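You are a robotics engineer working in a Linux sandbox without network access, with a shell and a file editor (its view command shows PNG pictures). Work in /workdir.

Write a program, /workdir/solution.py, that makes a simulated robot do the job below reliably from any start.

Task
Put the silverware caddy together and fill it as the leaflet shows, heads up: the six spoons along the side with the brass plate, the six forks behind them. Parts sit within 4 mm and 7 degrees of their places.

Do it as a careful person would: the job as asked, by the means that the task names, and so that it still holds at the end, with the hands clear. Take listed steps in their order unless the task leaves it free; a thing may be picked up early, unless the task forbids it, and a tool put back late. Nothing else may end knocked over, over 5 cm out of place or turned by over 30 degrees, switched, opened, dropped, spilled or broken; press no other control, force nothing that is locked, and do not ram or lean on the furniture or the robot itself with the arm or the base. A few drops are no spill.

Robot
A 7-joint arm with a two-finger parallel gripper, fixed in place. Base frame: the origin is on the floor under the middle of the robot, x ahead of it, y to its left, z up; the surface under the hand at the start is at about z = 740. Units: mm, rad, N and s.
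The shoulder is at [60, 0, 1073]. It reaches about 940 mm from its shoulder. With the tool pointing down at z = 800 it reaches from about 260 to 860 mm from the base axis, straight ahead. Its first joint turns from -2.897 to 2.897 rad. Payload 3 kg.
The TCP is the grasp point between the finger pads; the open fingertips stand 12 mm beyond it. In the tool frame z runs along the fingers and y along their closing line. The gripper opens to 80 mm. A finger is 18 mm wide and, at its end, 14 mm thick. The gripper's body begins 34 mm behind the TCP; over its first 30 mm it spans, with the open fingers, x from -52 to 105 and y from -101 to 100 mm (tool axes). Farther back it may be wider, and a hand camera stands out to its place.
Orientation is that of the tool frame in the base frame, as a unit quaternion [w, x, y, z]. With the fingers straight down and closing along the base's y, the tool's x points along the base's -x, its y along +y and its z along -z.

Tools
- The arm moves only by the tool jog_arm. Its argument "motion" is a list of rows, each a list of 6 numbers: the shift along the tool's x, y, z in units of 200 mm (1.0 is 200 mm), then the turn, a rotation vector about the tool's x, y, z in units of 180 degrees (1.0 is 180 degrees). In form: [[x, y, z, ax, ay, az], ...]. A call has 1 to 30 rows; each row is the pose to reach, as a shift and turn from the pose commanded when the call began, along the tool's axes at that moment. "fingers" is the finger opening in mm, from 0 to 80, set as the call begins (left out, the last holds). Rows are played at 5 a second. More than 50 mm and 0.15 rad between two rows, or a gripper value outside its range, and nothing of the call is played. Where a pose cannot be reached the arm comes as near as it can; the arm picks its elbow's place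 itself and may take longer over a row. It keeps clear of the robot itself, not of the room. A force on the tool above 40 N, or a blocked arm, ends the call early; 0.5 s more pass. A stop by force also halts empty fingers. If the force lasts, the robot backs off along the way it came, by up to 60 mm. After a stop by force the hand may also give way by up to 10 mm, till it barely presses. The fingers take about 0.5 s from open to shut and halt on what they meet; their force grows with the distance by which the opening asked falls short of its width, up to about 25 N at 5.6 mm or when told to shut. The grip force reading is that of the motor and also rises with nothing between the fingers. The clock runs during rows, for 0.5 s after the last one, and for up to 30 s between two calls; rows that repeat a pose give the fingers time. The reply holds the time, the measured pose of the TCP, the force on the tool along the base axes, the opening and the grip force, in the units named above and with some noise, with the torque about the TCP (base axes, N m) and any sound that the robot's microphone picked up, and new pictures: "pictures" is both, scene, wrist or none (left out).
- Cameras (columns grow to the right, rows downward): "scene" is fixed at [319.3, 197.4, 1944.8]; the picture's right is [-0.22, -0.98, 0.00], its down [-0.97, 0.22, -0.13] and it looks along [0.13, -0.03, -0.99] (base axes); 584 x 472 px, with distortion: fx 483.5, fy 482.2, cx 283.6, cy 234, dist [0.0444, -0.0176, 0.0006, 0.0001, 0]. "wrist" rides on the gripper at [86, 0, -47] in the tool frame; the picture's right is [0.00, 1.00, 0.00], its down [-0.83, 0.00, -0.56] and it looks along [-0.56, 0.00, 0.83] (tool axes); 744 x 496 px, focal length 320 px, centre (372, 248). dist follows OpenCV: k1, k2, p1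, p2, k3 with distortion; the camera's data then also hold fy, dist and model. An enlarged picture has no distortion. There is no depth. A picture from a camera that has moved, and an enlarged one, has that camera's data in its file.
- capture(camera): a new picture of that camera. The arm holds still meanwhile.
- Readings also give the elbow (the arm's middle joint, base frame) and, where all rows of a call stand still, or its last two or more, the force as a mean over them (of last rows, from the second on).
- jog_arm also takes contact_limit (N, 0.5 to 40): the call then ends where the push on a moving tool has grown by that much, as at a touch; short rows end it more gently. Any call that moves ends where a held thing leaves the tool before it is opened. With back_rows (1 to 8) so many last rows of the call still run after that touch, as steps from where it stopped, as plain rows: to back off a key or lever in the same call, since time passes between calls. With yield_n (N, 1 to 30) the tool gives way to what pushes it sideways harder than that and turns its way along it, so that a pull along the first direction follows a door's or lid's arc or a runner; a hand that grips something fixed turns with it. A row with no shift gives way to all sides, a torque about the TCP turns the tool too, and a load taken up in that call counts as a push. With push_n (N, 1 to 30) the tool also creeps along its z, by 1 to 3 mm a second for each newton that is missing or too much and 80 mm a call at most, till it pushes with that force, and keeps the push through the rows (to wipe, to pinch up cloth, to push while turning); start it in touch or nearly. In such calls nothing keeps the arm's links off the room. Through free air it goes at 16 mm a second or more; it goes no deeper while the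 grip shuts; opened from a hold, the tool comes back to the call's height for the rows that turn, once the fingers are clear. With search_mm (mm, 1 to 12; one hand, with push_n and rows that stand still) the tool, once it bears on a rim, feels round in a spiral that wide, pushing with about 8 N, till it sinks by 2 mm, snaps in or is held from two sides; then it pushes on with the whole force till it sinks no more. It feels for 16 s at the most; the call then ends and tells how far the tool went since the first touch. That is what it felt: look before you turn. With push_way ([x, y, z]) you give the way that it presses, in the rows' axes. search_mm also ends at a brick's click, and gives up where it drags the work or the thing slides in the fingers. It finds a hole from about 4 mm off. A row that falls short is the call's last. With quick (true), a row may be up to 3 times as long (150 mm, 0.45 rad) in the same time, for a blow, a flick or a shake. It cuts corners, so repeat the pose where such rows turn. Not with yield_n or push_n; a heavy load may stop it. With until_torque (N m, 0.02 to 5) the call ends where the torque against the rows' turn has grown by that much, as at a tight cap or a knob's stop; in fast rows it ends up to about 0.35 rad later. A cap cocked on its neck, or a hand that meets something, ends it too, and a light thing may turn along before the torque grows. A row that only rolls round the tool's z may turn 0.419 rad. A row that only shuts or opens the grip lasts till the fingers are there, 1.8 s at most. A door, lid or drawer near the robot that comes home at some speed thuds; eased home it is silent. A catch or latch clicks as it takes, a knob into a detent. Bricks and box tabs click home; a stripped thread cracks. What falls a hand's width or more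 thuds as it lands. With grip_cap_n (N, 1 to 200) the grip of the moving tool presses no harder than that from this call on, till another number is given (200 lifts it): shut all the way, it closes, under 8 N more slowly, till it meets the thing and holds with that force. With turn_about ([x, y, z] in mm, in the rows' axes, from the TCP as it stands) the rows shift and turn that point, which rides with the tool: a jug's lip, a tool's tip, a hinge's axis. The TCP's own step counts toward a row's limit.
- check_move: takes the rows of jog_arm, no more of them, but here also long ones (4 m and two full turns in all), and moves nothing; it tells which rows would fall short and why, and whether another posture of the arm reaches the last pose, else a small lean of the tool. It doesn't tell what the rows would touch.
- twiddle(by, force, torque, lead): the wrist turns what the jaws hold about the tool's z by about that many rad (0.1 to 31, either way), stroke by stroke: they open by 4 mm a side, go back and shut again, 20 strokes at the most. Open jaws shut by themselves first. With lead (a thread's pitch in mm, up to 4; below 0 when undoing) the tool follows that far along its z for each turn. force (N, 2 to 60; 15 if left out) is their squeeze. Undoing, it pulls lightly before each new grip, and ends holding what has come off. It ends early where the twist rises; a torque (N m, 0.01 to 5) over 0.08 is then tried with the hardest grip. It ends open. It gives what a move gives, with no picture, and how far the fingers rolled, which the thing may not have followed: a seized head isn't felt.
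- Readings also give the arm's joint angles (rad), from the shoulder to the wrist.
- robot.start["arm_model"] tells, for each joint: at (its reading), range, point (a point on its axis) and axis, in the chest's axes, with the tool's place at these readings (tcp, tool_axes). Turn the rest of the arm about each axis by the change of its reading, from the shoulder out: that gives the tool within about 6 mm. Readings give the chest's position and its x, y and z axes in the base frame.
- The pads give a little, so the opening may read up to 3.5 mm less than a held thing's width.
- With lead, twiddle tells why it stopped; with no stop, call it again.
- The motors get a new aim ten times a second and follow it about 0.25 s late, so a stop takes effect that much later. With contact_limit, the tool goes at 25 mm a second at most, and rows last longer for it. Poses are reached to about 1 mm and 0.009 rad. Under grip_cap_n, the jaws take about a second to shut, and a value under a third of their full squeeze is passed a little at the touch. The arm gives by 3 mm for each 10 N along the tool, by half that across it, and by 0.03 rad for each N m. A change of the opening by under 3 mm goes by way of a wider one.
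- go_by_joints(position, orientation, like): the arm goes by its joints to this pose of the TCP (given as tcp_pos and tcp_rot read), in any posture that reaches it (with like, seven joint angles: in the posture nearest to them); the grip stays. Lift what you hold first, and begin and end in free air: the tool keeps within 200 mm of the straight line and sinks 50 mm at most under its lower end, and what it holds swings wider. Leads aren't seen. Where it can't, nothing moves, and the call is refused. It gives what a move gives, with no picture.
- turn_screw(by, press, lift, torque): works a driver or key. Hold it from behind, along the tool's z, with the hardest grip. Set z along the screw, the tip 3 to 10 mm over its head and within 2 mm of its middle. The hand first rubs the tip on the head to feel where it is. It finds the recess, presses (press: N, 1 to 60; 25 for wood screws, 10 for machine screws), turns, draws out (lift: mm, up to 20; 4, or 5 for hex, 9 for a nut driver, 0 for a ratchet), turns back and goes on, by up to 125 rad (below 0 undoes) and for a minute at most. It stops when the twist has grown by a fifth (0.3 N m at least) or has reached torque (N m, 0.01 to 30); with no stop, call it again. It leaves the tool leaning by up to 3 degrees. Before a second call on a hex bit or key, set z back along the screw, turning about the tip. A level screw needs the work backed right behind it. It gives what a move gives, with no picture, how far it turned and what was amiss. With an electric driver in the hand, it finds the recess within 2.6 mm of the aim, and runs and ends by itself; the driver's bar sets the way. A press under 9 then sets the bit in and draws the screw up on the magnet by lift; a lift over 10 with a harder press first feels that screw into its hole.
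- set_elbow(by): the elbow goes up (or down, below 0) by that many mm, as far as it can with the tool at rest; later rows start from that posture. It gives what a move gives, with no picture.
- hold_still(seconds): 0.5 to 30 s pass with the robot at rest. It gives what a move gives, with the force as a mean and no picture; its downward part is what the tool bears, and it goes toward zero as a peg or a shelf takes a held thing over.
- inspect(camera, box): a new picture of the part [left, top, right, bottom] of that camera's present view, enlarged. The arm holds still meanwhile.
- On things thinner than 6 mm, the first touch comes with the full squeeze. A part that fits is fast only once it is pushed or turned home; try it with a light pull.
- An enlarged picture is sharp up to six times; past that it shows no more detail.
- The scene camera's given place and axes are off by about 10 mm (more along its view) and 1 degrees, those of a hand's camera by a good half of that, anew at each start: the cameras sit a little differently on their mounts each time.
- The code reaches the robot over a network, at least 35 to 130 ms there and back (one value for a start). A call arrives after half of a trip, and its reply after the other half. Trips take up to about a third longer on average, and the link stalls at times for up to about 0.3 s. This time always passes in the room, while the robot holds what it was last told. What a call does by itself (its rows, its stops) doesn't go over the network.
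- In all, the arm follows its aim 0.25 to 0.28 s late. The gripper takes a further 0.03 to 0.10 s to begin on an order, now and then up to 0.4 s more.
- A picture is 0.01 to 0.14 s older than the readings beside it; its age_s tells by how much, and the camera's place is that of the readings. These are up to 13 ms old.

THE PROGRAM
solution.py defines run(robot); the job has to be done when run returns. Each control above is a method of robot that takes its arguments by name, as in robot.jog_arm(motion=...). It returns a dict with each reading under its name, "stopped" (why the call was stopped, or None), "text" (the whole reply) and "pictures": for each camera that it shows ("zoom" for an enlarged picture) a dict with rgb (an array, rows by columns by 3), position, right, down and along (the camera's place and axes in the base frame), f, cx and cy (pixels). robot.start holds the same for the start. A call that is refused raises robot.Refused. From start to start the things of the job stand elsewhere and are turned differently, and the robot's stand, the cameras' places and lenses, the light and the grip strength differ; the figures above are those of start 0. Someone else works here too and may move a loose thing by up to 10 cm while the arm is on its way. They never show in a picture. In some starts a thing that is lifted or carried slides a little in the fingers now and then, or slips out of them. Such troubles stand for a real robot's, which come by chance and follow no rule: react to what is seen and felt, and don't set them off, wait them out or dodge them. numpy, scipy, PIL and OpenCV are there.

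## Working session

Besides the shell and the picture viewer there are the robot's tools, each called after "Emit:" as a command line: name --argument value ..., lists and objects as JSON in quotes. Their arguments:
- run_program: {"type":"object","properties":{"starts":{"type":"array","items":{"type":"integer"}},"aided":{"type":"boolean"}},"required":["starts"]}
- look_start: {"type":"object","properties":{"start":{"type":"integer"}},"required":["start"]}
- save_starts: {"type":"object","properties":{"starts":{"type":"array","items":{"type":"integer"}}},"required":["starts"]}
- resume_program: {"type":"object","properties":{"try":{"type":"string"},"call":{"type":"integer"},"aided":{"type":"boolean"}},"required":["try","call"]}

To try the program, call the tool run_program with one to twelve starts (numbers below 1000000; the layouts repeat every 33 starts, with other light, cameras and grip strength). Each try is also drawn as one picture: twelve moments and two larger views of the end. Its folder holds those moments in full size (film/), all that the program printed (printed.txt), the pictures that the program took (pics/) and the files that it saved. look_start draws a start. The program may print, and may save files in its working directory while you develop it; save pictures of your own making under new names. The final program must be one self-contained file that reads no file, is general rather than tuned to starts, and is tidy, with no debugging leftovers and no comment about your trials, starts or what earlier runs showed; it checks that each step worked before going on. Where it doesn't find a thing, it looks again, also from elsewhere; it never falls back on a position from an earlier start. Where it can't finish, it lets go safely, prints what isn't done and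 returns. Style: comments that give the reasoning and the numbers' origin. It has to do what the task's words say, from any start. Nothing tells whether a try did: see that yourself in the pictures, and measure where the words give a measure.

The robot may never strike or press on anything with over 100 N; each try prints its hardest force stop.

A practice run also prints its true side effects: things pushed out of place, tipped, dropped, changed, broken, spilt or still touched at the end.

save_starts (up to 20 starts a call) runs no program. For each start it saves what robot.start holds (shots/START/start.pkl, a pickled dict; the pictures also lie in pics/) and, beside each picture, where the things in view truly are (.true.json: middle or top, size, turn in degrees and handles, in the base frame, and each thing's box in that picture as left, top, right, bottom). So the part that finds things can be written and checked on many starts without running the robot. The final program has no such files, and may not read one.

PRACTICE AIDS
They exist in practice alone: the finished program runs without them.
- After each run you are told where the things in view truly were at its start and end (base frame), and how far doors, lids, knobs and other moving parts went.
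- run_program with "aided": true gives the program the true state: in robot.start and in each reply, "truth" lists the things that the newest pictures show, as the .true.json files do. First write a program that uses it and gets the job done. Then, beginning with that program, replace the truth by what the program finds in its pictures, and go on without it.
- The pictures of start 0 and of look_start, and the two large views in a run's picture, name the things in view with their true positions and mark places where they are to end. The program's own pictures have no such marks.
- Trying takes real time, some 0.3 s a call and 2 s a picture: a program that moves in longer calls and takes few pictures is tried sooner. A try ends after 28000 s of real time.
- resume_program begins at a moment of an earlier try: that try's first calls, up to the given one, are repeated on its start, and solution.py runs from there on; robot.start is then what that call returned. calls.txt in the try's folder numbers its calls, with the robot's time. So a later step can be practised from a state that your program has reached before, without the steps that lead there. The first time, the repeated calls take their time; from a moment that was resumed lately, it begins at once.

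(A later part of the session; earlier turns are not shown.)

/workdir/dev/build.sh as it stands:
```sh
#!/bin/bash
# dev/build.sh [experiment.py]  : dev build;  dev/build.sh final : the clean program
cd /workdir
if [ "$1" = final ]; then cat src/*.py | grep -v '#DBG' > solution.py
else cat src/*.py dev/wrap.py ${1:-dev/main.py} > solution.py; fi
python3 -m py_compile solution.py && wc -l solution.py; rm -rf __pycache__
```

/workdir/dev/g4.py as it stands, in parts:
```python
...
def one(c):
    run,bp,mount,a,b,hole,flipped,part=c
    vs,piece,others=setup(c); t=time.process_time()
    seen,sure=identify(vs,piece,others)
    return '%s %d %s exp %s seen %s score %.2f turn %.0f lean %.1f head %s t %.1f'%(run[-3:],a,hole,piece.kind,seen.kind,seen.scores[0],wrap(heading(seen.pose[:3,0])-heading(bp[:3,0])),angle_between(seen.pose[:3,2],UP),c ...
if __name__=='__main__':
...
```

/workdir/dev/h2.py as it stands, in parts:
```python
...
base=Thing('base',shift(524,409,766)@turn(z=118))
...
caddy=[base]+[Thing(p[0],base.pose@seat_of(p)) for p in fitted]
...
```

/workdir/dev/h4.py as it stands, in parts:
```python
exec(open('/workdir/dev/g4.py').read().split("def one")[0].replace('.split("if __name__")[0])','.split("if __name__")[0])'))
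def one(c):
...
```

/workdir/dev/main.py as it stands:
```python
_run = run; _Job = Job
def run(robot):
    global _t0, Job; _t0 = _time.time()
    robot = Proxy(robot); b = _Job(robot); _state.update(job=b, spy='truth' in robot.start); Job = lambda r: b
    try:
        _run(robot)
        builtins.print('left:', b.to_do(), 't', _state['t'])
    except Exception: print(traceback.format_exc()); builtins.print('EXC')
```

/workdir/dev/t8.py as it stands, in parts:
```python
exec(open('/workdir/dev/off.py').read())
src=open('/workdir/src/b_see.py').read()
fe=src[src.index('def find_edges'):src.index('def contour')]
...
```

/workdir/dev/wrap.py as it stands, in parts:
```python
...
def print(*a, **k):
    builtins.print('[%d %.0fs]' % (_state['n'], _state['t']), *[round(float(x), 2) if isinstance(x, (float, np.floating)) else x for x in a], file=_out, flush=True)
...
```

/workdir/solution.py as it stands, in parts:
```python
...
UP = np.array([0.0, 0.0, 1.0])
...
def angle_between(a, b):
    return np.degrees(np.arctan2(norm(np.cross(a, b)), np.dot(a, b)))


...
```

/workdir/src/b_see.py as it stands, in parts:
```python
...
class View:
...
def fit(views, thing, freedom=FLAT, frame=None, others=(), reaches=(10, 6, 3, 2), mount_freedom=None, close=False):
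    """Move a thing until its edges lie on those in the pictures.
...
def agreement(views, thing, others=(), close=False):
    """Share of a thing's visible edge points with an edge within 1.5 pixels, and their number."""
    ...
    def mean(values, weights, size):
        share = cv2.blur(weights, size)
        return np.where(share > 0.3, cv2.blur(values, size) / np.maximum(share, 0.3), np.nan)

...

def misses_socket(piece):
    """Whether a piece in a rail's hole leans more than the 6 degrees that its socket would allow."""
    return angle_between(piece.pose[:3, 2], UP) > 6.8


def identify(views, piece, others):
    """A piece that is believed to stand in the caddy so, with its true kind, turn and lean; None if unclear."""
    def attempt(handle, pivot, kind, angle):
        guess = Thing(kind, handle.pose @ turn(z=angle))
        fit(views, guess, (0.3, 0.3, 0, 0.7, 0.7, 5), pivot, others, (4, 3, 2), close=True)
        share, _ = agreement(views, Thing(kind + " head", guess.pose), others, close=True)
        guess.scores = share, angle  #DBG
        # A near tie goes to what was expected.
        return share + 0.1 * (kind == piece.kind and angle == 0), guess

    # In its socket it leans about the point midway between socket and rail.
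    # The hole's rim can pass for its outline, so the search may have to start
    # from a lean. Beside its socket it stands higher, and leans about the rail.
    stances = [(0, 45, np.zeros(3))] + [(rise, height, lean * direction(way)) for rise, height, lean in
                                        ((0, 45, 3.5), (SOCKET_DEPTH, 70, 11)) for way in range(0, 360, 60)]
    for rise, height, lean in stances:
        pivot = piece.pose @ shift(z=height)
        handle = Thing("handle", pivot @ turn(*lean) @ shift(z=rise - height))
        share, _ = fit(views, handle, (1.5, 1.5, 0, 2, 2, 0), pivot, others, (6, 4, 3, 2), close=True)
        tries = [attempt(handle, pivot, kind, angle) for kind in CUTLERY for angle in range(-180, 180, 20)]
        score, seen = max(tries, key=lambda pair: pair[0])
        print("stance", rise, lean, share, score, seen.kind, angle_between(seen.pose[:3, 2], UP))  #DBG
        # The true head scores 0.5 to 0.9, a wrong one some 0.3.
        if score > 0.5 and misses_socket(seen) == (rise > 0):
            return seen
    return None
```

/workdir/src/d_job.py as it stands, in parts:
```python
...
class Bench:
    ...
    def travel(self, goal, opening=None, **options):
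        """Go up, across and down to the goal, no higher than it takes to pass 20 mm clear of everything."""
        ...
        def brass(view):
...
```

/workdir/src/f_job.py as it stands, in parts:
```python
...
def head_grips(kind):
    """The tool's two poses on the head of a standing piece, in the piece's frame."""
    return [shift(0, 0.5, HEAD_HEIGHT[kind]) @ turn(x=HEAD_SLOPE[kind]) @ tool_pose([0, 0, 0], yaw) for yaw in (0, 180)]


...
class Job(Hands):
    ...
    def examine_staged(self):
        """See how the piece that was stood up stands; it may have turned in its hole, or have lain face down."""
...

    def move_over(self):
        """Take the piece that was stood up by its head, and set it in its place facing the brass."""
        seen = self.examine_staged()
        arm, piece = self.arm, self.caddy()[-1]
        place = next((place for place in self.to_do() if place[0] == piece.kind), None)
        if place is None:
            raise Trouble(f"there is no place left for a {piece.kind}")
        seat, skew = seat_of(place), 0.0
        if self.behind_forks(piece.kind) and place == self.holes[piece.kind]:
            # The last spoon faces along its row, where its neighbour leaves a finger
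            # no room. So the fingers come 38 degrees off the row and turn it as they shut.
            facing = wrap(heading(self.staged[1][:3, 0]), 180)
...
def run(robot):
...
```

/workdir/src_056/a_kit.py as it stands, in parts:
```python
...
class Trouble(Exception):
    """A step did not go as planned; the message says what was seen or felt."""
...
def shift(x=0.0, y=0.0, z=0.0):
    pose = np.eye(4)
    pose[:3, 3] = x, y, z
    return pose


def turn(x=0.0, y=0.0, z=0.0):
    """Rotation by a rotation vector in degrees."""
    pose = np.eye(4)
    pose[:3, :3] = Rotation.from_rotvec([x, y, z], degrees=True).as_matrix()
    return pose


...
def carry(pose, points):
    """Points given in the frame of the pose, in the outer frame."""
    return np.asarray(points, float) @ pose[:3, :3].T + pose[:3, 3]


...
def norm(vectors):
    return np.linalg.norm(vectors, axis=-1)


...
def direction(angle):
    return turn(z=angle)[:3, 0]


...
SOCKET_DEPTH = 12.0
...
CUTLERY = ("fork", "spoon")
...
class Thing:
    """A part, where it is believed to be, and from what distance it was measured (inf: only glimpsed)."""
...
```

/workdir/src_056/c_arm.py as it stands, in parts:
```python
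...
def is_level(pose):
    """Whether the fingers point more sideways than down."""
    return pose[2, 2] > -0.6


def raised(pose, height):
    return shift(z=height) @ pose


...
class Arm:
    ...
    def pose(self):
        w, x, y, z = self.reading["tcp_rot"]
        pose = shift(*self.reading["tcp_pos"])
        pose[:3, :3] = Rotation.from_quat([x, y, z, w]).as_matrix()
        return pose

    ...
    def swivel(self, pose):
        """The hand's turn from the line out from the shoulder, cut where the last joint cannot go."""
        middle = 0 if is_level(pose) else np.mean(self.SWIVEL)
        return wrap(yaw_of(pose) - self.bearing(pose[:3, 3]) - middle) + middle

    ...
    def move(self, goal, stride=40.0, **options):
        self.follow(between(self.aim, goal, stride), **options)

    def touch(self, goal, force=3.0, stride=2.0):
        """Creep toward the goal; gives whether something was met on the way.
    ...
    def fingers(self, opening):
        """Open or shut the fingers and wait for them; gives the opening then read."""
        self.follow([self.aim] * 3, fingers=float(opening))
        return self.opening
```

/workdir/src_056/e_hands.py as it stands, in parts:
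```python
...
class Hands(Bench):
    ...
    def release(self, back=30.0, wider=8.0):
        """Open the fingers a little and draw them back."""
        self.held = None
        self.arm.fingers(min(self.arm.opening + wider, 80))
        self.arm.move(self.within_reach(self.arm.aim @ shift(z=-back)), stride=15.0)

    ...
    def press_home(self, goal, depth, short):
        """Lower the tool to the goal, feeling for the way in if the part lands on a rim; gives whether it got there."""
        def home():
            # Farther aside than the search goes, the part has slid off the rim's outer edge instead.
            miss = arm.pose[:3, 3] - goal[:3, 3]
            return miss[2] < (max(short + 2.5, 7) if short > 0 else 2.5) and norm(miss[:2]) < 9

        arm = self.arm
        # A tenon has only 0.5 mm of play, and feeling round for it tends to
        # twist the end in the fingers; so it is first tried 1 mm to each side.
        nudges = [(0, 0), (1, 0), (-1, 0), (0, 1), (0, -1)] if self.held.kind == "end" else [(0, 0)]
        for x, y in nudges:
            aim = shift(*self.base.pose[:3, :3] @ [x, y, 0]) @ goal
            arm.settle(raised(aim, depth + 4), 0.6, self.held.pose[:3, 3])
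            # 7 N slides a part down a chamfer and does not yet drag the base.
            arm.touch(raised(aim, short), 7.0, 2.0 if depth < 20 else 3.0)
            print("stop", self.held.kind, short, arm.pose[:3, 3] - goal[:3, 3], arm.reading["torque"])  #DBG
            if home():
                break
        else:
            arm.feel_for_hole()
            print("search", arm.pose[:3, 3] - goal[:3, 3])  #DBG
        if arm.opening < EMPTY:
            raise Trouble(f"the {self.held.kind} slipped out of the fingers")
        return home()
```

View /workdir/dev/m.png

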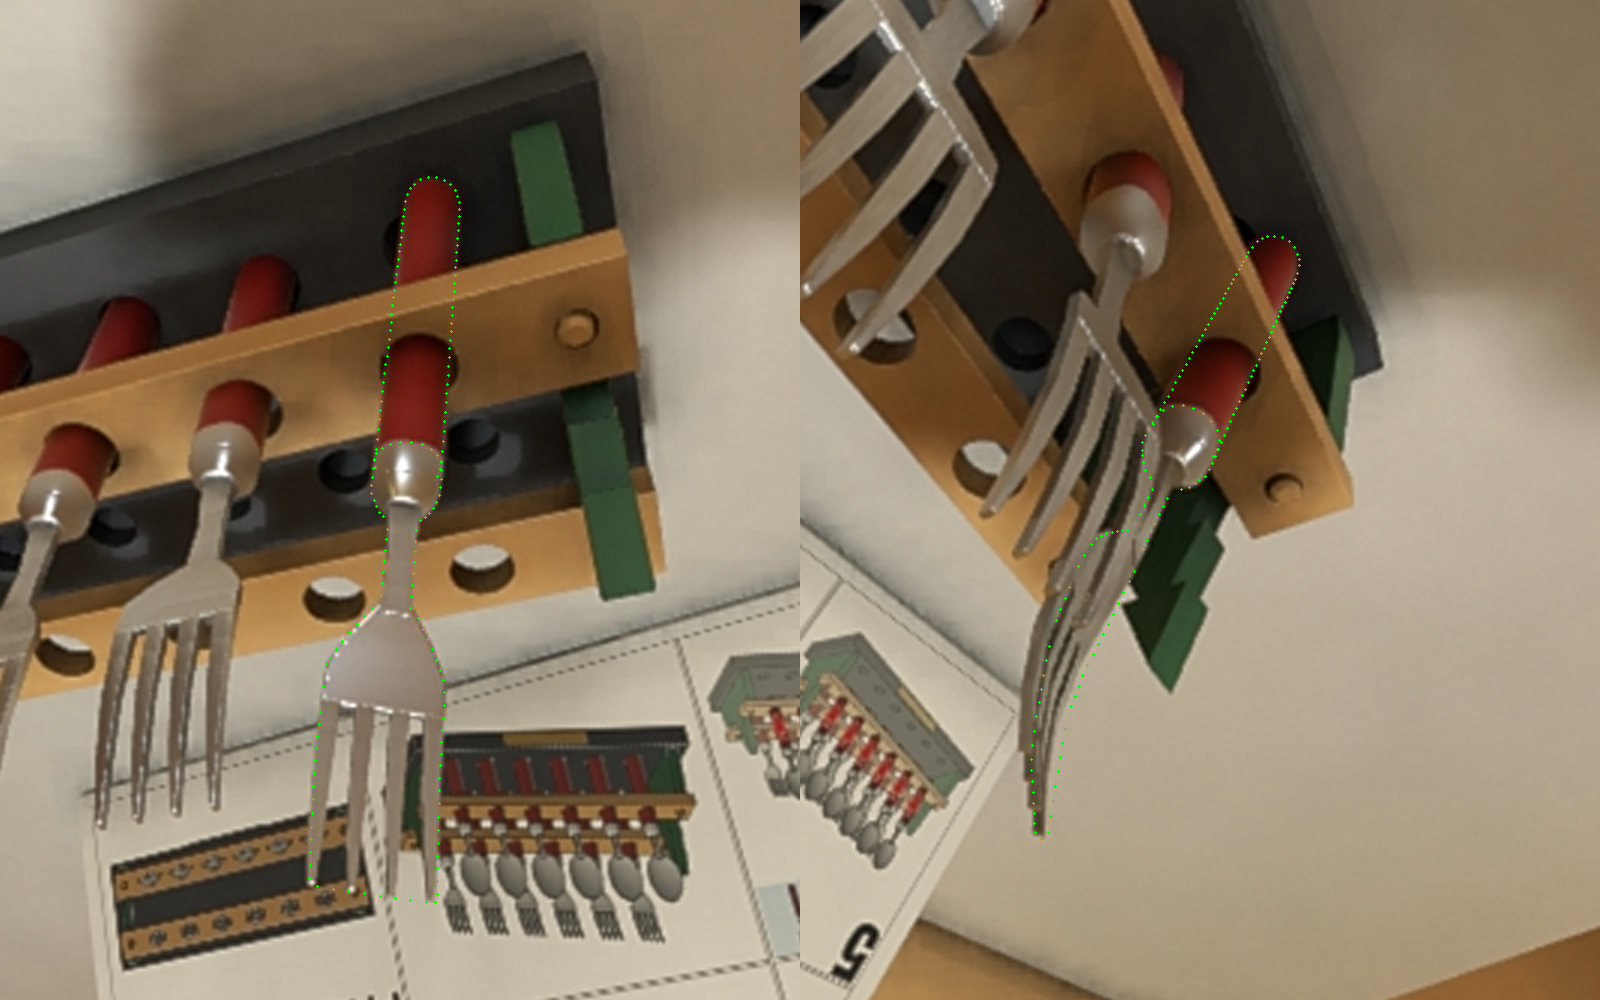

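```bash
cd /workdir && python3 - <<'E'
p='src/b_see.py'; s=open(p).read()
old=s[s.index("def identify(views, piece, others):"):]
new='''def fit_handles(views, seat, others):
    """The ways in which a handle may stand at this seat, each with the point that it leans about; the best first."""
    # In its socket it leans about the point midway between socket and rail.
    # The hole's rim can pass for its outline, so the search also starts from
    # a lean. Beside its socket it stands higher, and leans about the rail.
    stances = [(0, 45, np.zeros(3))] + [(0, 45, 3.5 * direction(way)) for way in range(0, 360, 60)]
    stances += [(SOCKET_DEPTH, 70, 11 * direction(way)) for way in range(0, 360, 45)]
    fits = []
    for rise, height, lean in stances:
        pivot = seat @ shift(z=height)
        handle = Thing("handle", pivot @ turn(*lean) @ shift(z=rise - height))
        share, _ = fit(views, handle, (1.5, 1.5, 0, 2, 2, 0), pivot, others, (6, 4, 3, 2), close=True)
        # The true stance agrees to 0.65 and more, a wrong one to 0.6 at most.
        if misses_socket(handle) == (rise > 0) and (rise == 0 or share > 0.62):
            fits.append((share, handle, pivot))
    return [(handle, pivot) for _, handle, pivot in sorted(fits, key=lambda found: -found[0])]


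def identify(views, piece, others):
    """A piece that is believed to stand in the caddy so, with its true kind, turn and lean; None if unclear."""
    def attempt(handle, pivot, kind, angle):
        guess = Thing(kind, handle.pose @ turn(z=angle))
        fit(views, guess, (0.3, 0.3, 0, 0.7, 0.7, 5), pivot, others, (4, 3, 2), close=True)
        share, _ = agreement(views, Thing(kind + " head", guess.pose), others, close=True)
        guess.scores = share, angle  #DBG
        # A near tie goes to what was expected.
        return share + 0.1 * (kind == piece.kind and angle == 0), guess

    for handle, pivot in fit_handles(views, piece.pose, others):
        tries = [attempt(handle, pivot, kind, angle) for kind in CUTLERY for angle in range(-180, 180, 20)]
        score, seen = max(tries, key=lambda pair: pair[0])
        # The true head scores 0.5 to 0.9, a wrong one some 0.3.
        if score > 0.5 or misses_socket(handle):
            return seen
    return None
'''
s=s.replace(old,new); open(p,'w').write(s)

p='src/f_job.py'; s=open(p).read()
s=s.replace('''    def move_over(self):
        """Take the piece that was stood up by its head, and set it in its place facing the brass."""
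        seen = self.examine_staged()
''','''    def right_staged(self, seen):
        """Bring the head of a piece that stands beside its socket over the hole, and let it sink in.

        Drawn out as it leans, it would jam in the rail and lift that off.
        """
        arm, piece = self.arm, self.caddy()[-1]
        grip = min(head_grips(piece.kind), key=lambda grip: abs(arm.swivel(piece.pose @ grip) - np.mean(arm.SWIVEL)))
        # So high the gripper's body is clear of the tip even when that stands upright on the base.
        goal = raised(piece.pose @ grip, SOCKET_DEPTH - 4)
        start = shift(*(carry(seen.pose, grip[:3, 3]) - goal[:3, 3])[:2]) @ goal
        self.travel(raised(start, 65), 34)
        if arm.touch(start, stride=3.0):
            raise Trouble(f"the fingers met something on their way round the {piece.kind}")
        arm.fingers(0)
        arm.move(raised(goal, 4), stride=3.0)
        arm.touch(raised(goal, 5 - SOCKET_DEPTH))
        print("righted", arm.opening, arm.pose[:3, 3] - goal[:3, 3], arm.reading["contact_force"])  #DBG
        self.release(55, 20)

    def move_over(self):
        """Take the piece that was stood up by its head, and set it in its place facing the brass."""
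        seen = self.examine_staged()
        if misses_socket(seen):
            self.right_staged(seen)
            raise Trouble(f"the {seen.kind} stood beside its socket")
''')
open(p,'w').write(s)

p='src/e_hands.py'; s=open(p).read()
s=s.replace('''        def home():
            # Farther aside than the search goes, the part has slid off the rim's outer edge instead.
            miss = arm.pose[:3, 3] - goal[:3, 3]
            return miss[2] < (max(short + 2.5, 7) if short > 0 else 2.5) and norm(miss[:2]) < 9

        arm = self.arm
''','''        def within(height):
            # Farther aside than the search goes, the part has slid off the rim's outer edge instead.
            miss = arm.pose[:3, 3] - goal[:3, 3]
            return miss[2] < height and norm(miss[:2]) < 9

        arm, home = self.arm, max(short + 2.5, 7) if short > 0 else 2.5
''')
s=s.replace('''            if home():
                break''','''            if within(home):
                break''')
s=s.replace('''        return home()
''','''        # A piece that is only being stood up may stay on its socket's rim; it is looked at next anyway.
        return within(SOCKET_DEPTH + 2 if is_level(goal) else home)
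''')
open(p,'w').write(s)
s=open('dev/g4.py').read()
s=s.replace("    seen,sure=identify(vs,piece,others)\n","    seen=identify(vs,piece,others)\n    if seen is None: return '%s %d UNCLEAR'%(run[-3:],a)\n")
open('dev/g4.py','w').write(s)
E
python3 dev/h2.py | tail -6; nproc; (time timeout 400 python3 dev/g4.py > dev/g4.out); awk '/UNCLEAR/ || $7!=$9 || $11<0.55 || $15>4.5' dev/g4.out; wc -l dev/g4.out
```

```text
fork (np.float64(0.5615384615384615), 0) 13.97120906886125 [[  8.12  11.61  13.73]
 [ -0.82  -2.73  81.66]
 [-13.2  -22.61 175.79]]
(np.float64(0.7906976744186046), 258) 14.232842641074933 [[  8.34  11.8   13.1 ]
 [ -0.73  -2.83  80.96]
 [-13.29 -23.1  174.98]]
2
506 624 ('spoon', 110.0, -34.0) exp spoon seen spoon score 0.54 turn 87 lean 1.7 head [-0.03 -2.22] t 3.2
511 404 ('spoon', 110.0, -34.0) exp spoon seen fork score 0.69 turn 11 lean 0.9 head [-0.8   2.29] t 3.5
518 474 ('spoon', -110.0, -34.0) exp spoon seen spoon score 0.67 turn -86 lean 4.8 head [-8.84  6.35] t 2.7
518 510 ('spoon', -110.0, -34.0) exp spoon seen spoon score 0.66 turn -86 lean 5.5 head [-9.2   7.47] t 3.2
518 523 ('spoon', -110.0, -34.0) exp spoon seen spoon score 0.68 turn -86 lean 5.3 head [-9.33  7.34] t 3.7
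518 534 ('spoon', -110.0, -34.0) exp spoon seen spoon score 0.65 turn -86 lean 5.1 head [-9.27  7.3 ] t 4.1
518 547 ('spoon', -110.0, -34.0) exp spoon seen spoon score 0.66 turn -86 lean 5.0 head [-9.39  7.58] t 3.3
518 558 ('spoon', -110.0, -34.0) exp spoon seen spoon score 0.65 turn -86 lean 5.0 head [-9.34  7.63] t 2.7
518 569 ('spoon', -110.0, -34.0) exp spoon seen spoon score 0.66 turn -85 lean 5.2 head [-9.51  7.91] t 2.8
518 581 ('spoon', -110.0, -34.0) exp spoon seen spoon score 0.70 turn -86 lean 5.4 head [-9.86  7.82] t 3.1
518 592 ('spoon', -110.0, -34.0) exp spoon seen spoon score 0.66 turn -86 lean 5.9 head [-9.89  7.98] t 3.2
527 584 UNCLEAR
134 dev/g4.out
real	3m45.470s
user	7m8.509s
sys	0m0.645s
```

```bash
cd /workdir && grep -E "^527" dev/g4.out | tail -3; grep -E "^511" dev/g4.out | sed -n 5,8p; awk '{print $15}' dev/g4.out | sort -n | tail -3; dev/build.sh final; python3 dev/lint.py; grep -n "def is_level" -A4 solution.py; grep -n "calibrated" solution.py; diff <(cat dev/solution_056.py) solution.py | grep -c '^[<>]'; cp solution.py dev/solution_057.py; rm -rf src_057; cp -r src src_057; md5sum solution.py
```

```text
527 520 ('spoon', -110.0, -34.0) exp spoon seen spoon score 0.64 turn -86 lean 1.3 head [-1.   -2.23] t 3.2
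527 566 ('spoon', -110.0, -34.0) exp spoon seen spoon score 0.67 turn -85 lean 3.4 head [-7.23 -2.14] t 4.0
527 584 UNCLEAR
511 357 ('spoon', 110.0, -34.0) exp fork seen fork score 0.66 turn 7 lean 1.0 head [-0.13  2.79] t 2.4
511 404 ('spoon', 110.0, -34.0) exp spoon seen fork score 0.69 turn 11 lean 0.9 head [-0.8   2.29] t 3.5
511 442 ('spoon', 110.0, -34.0) exp spoon seen spoon score 0.65 turn 6 lean 1.0 head [-0.91  2.03] t 3.6
511 479 ('spoon', 110.0, -34.0) exp spoon seen spoon score 0.70 turn 6 lean 0.3 head [0.25 0.3 ] t 3.0
5.4
5.5
5.9
2167 solution.py
876:def is_level(pose):
877-    """Whether the fingers point more sideways than down."""
878-    return pose[2, 2] > -0.6
879-
880-
3:The hand camera is first calibrated on the caddy's base, which is slid a little
1131:        self.calibrated = False
1352:        self.calibrated = True
1717:            self.base, self.calibrated = None, False
2074:        if not self.calibrated:
2112:        if self.calibrated:
113
7956ff06d723550df7c341f93ba32a52  solution.py
```

```bash
cd /workdir && python3 - <<'E'
p='src/b_see.py'; s=open(p).read()
s=s.replace('''def misses_socket(piece):
    """Whether a piece in a rail's hole leans more than the 6 degrees that its socket would allow."""
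    return angle_between(piece.pose[:3, 2], UP) > 6.8
''','''def misses_socket(piece, seat):
    """Whether a piece stands on the base's top rather than down in this seat."""
    return piece.pose[2, 3] > seat[2, 3] + SOCKET_DEPTH / 2
''')
s=s.replace('''        # The true stance agrees to 0.65 and more, a wrong one to 0.6 at most.
        if misses_socket(handle) == (rise > 0) and (rise == 0 or share > 0.62):
''','''        # The true stance agrees to 0.63 and more, a wrong one to 0.6 at most; the socket allows a lean of 6 degrees.
        tilt = angle_between(handle.pose[:3, 2], UP)
        if (tilt > 6 and share > 0.62) if rise else tilt < 8:
''')
s=s.replace("misses_socket(handle):","misses_socket(handle, piece.pose):")
open(p,'w').write(s)
p='src/f_job.py'; s=open(p).read()
s=s.replace('''        if misses_socket(seen):
            self.right_staged(seen)
            raise Trouble(f"the {seen.kind} stood beside its socket")
        arm, piece = self.arm, self.caddy()[-1]
''','''        arm, piece = self.arm, self.caddy()[-1]
        if misses_socket(seen, piece.pose):
            self.right_staged(seen)
            raise Trouble(f"the {seen.kind} stood beside its socket")
''')
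open(p,'w').write(s)
E
python3 dev/h2.py | tail -6 | head -3; python3 dev/g4.py 518 560; dev/build.sh final; python3 dev/lint.py; cp solution.py dev/solution_057.py; rm -rf src_057; cp -r src src_057; md5sum solution.py; grep -n "misses_socket" solution.py; python3 -c "
for n in (604,607,611,614,616,619,621,623,630,636,643,652): print(n,n%33,end='; ')"
```

```text
fork (np.float64(0.5615384615384615), 0) 13.97120906886125 [[  8.12  11.61  13.73]
 [ -0.82  -2.73  81.66]
 [-13.2  -22.61 175.79]]
518 569 ('spoon', -110.0, -34.0) exp spoon seen spoon score 0.66 turn -85 lean 5.2 head [-9.51  7.91] t 3.7
518 581 ('spoon', -110.0, -34.0) exp spoon seen spoon score 0.70 turn -86 lean 5.4 head [-9.86  7.82] t 2.7
518 592 ('spoon', -110.0, -34.0) exp spoon seen spoon score 0.66 turn -86 lean 5.9 head [-9.89  7.98] t 2.6
2168 solution.py
873ad851fc85b14b565c18613a46fb47  solution.py
821:def misses_socket(piece, seat):
858:        if score > 0.5 or misses_socket(handle, piece.pose):
2017:        if misses_socket(seen, piece.pose):
604 10; 607 13; 611 17; 614 20; 616 22; 619 25; 621 27; 623 29; 630 3; 636 9; 643 16; 652 25; 
```

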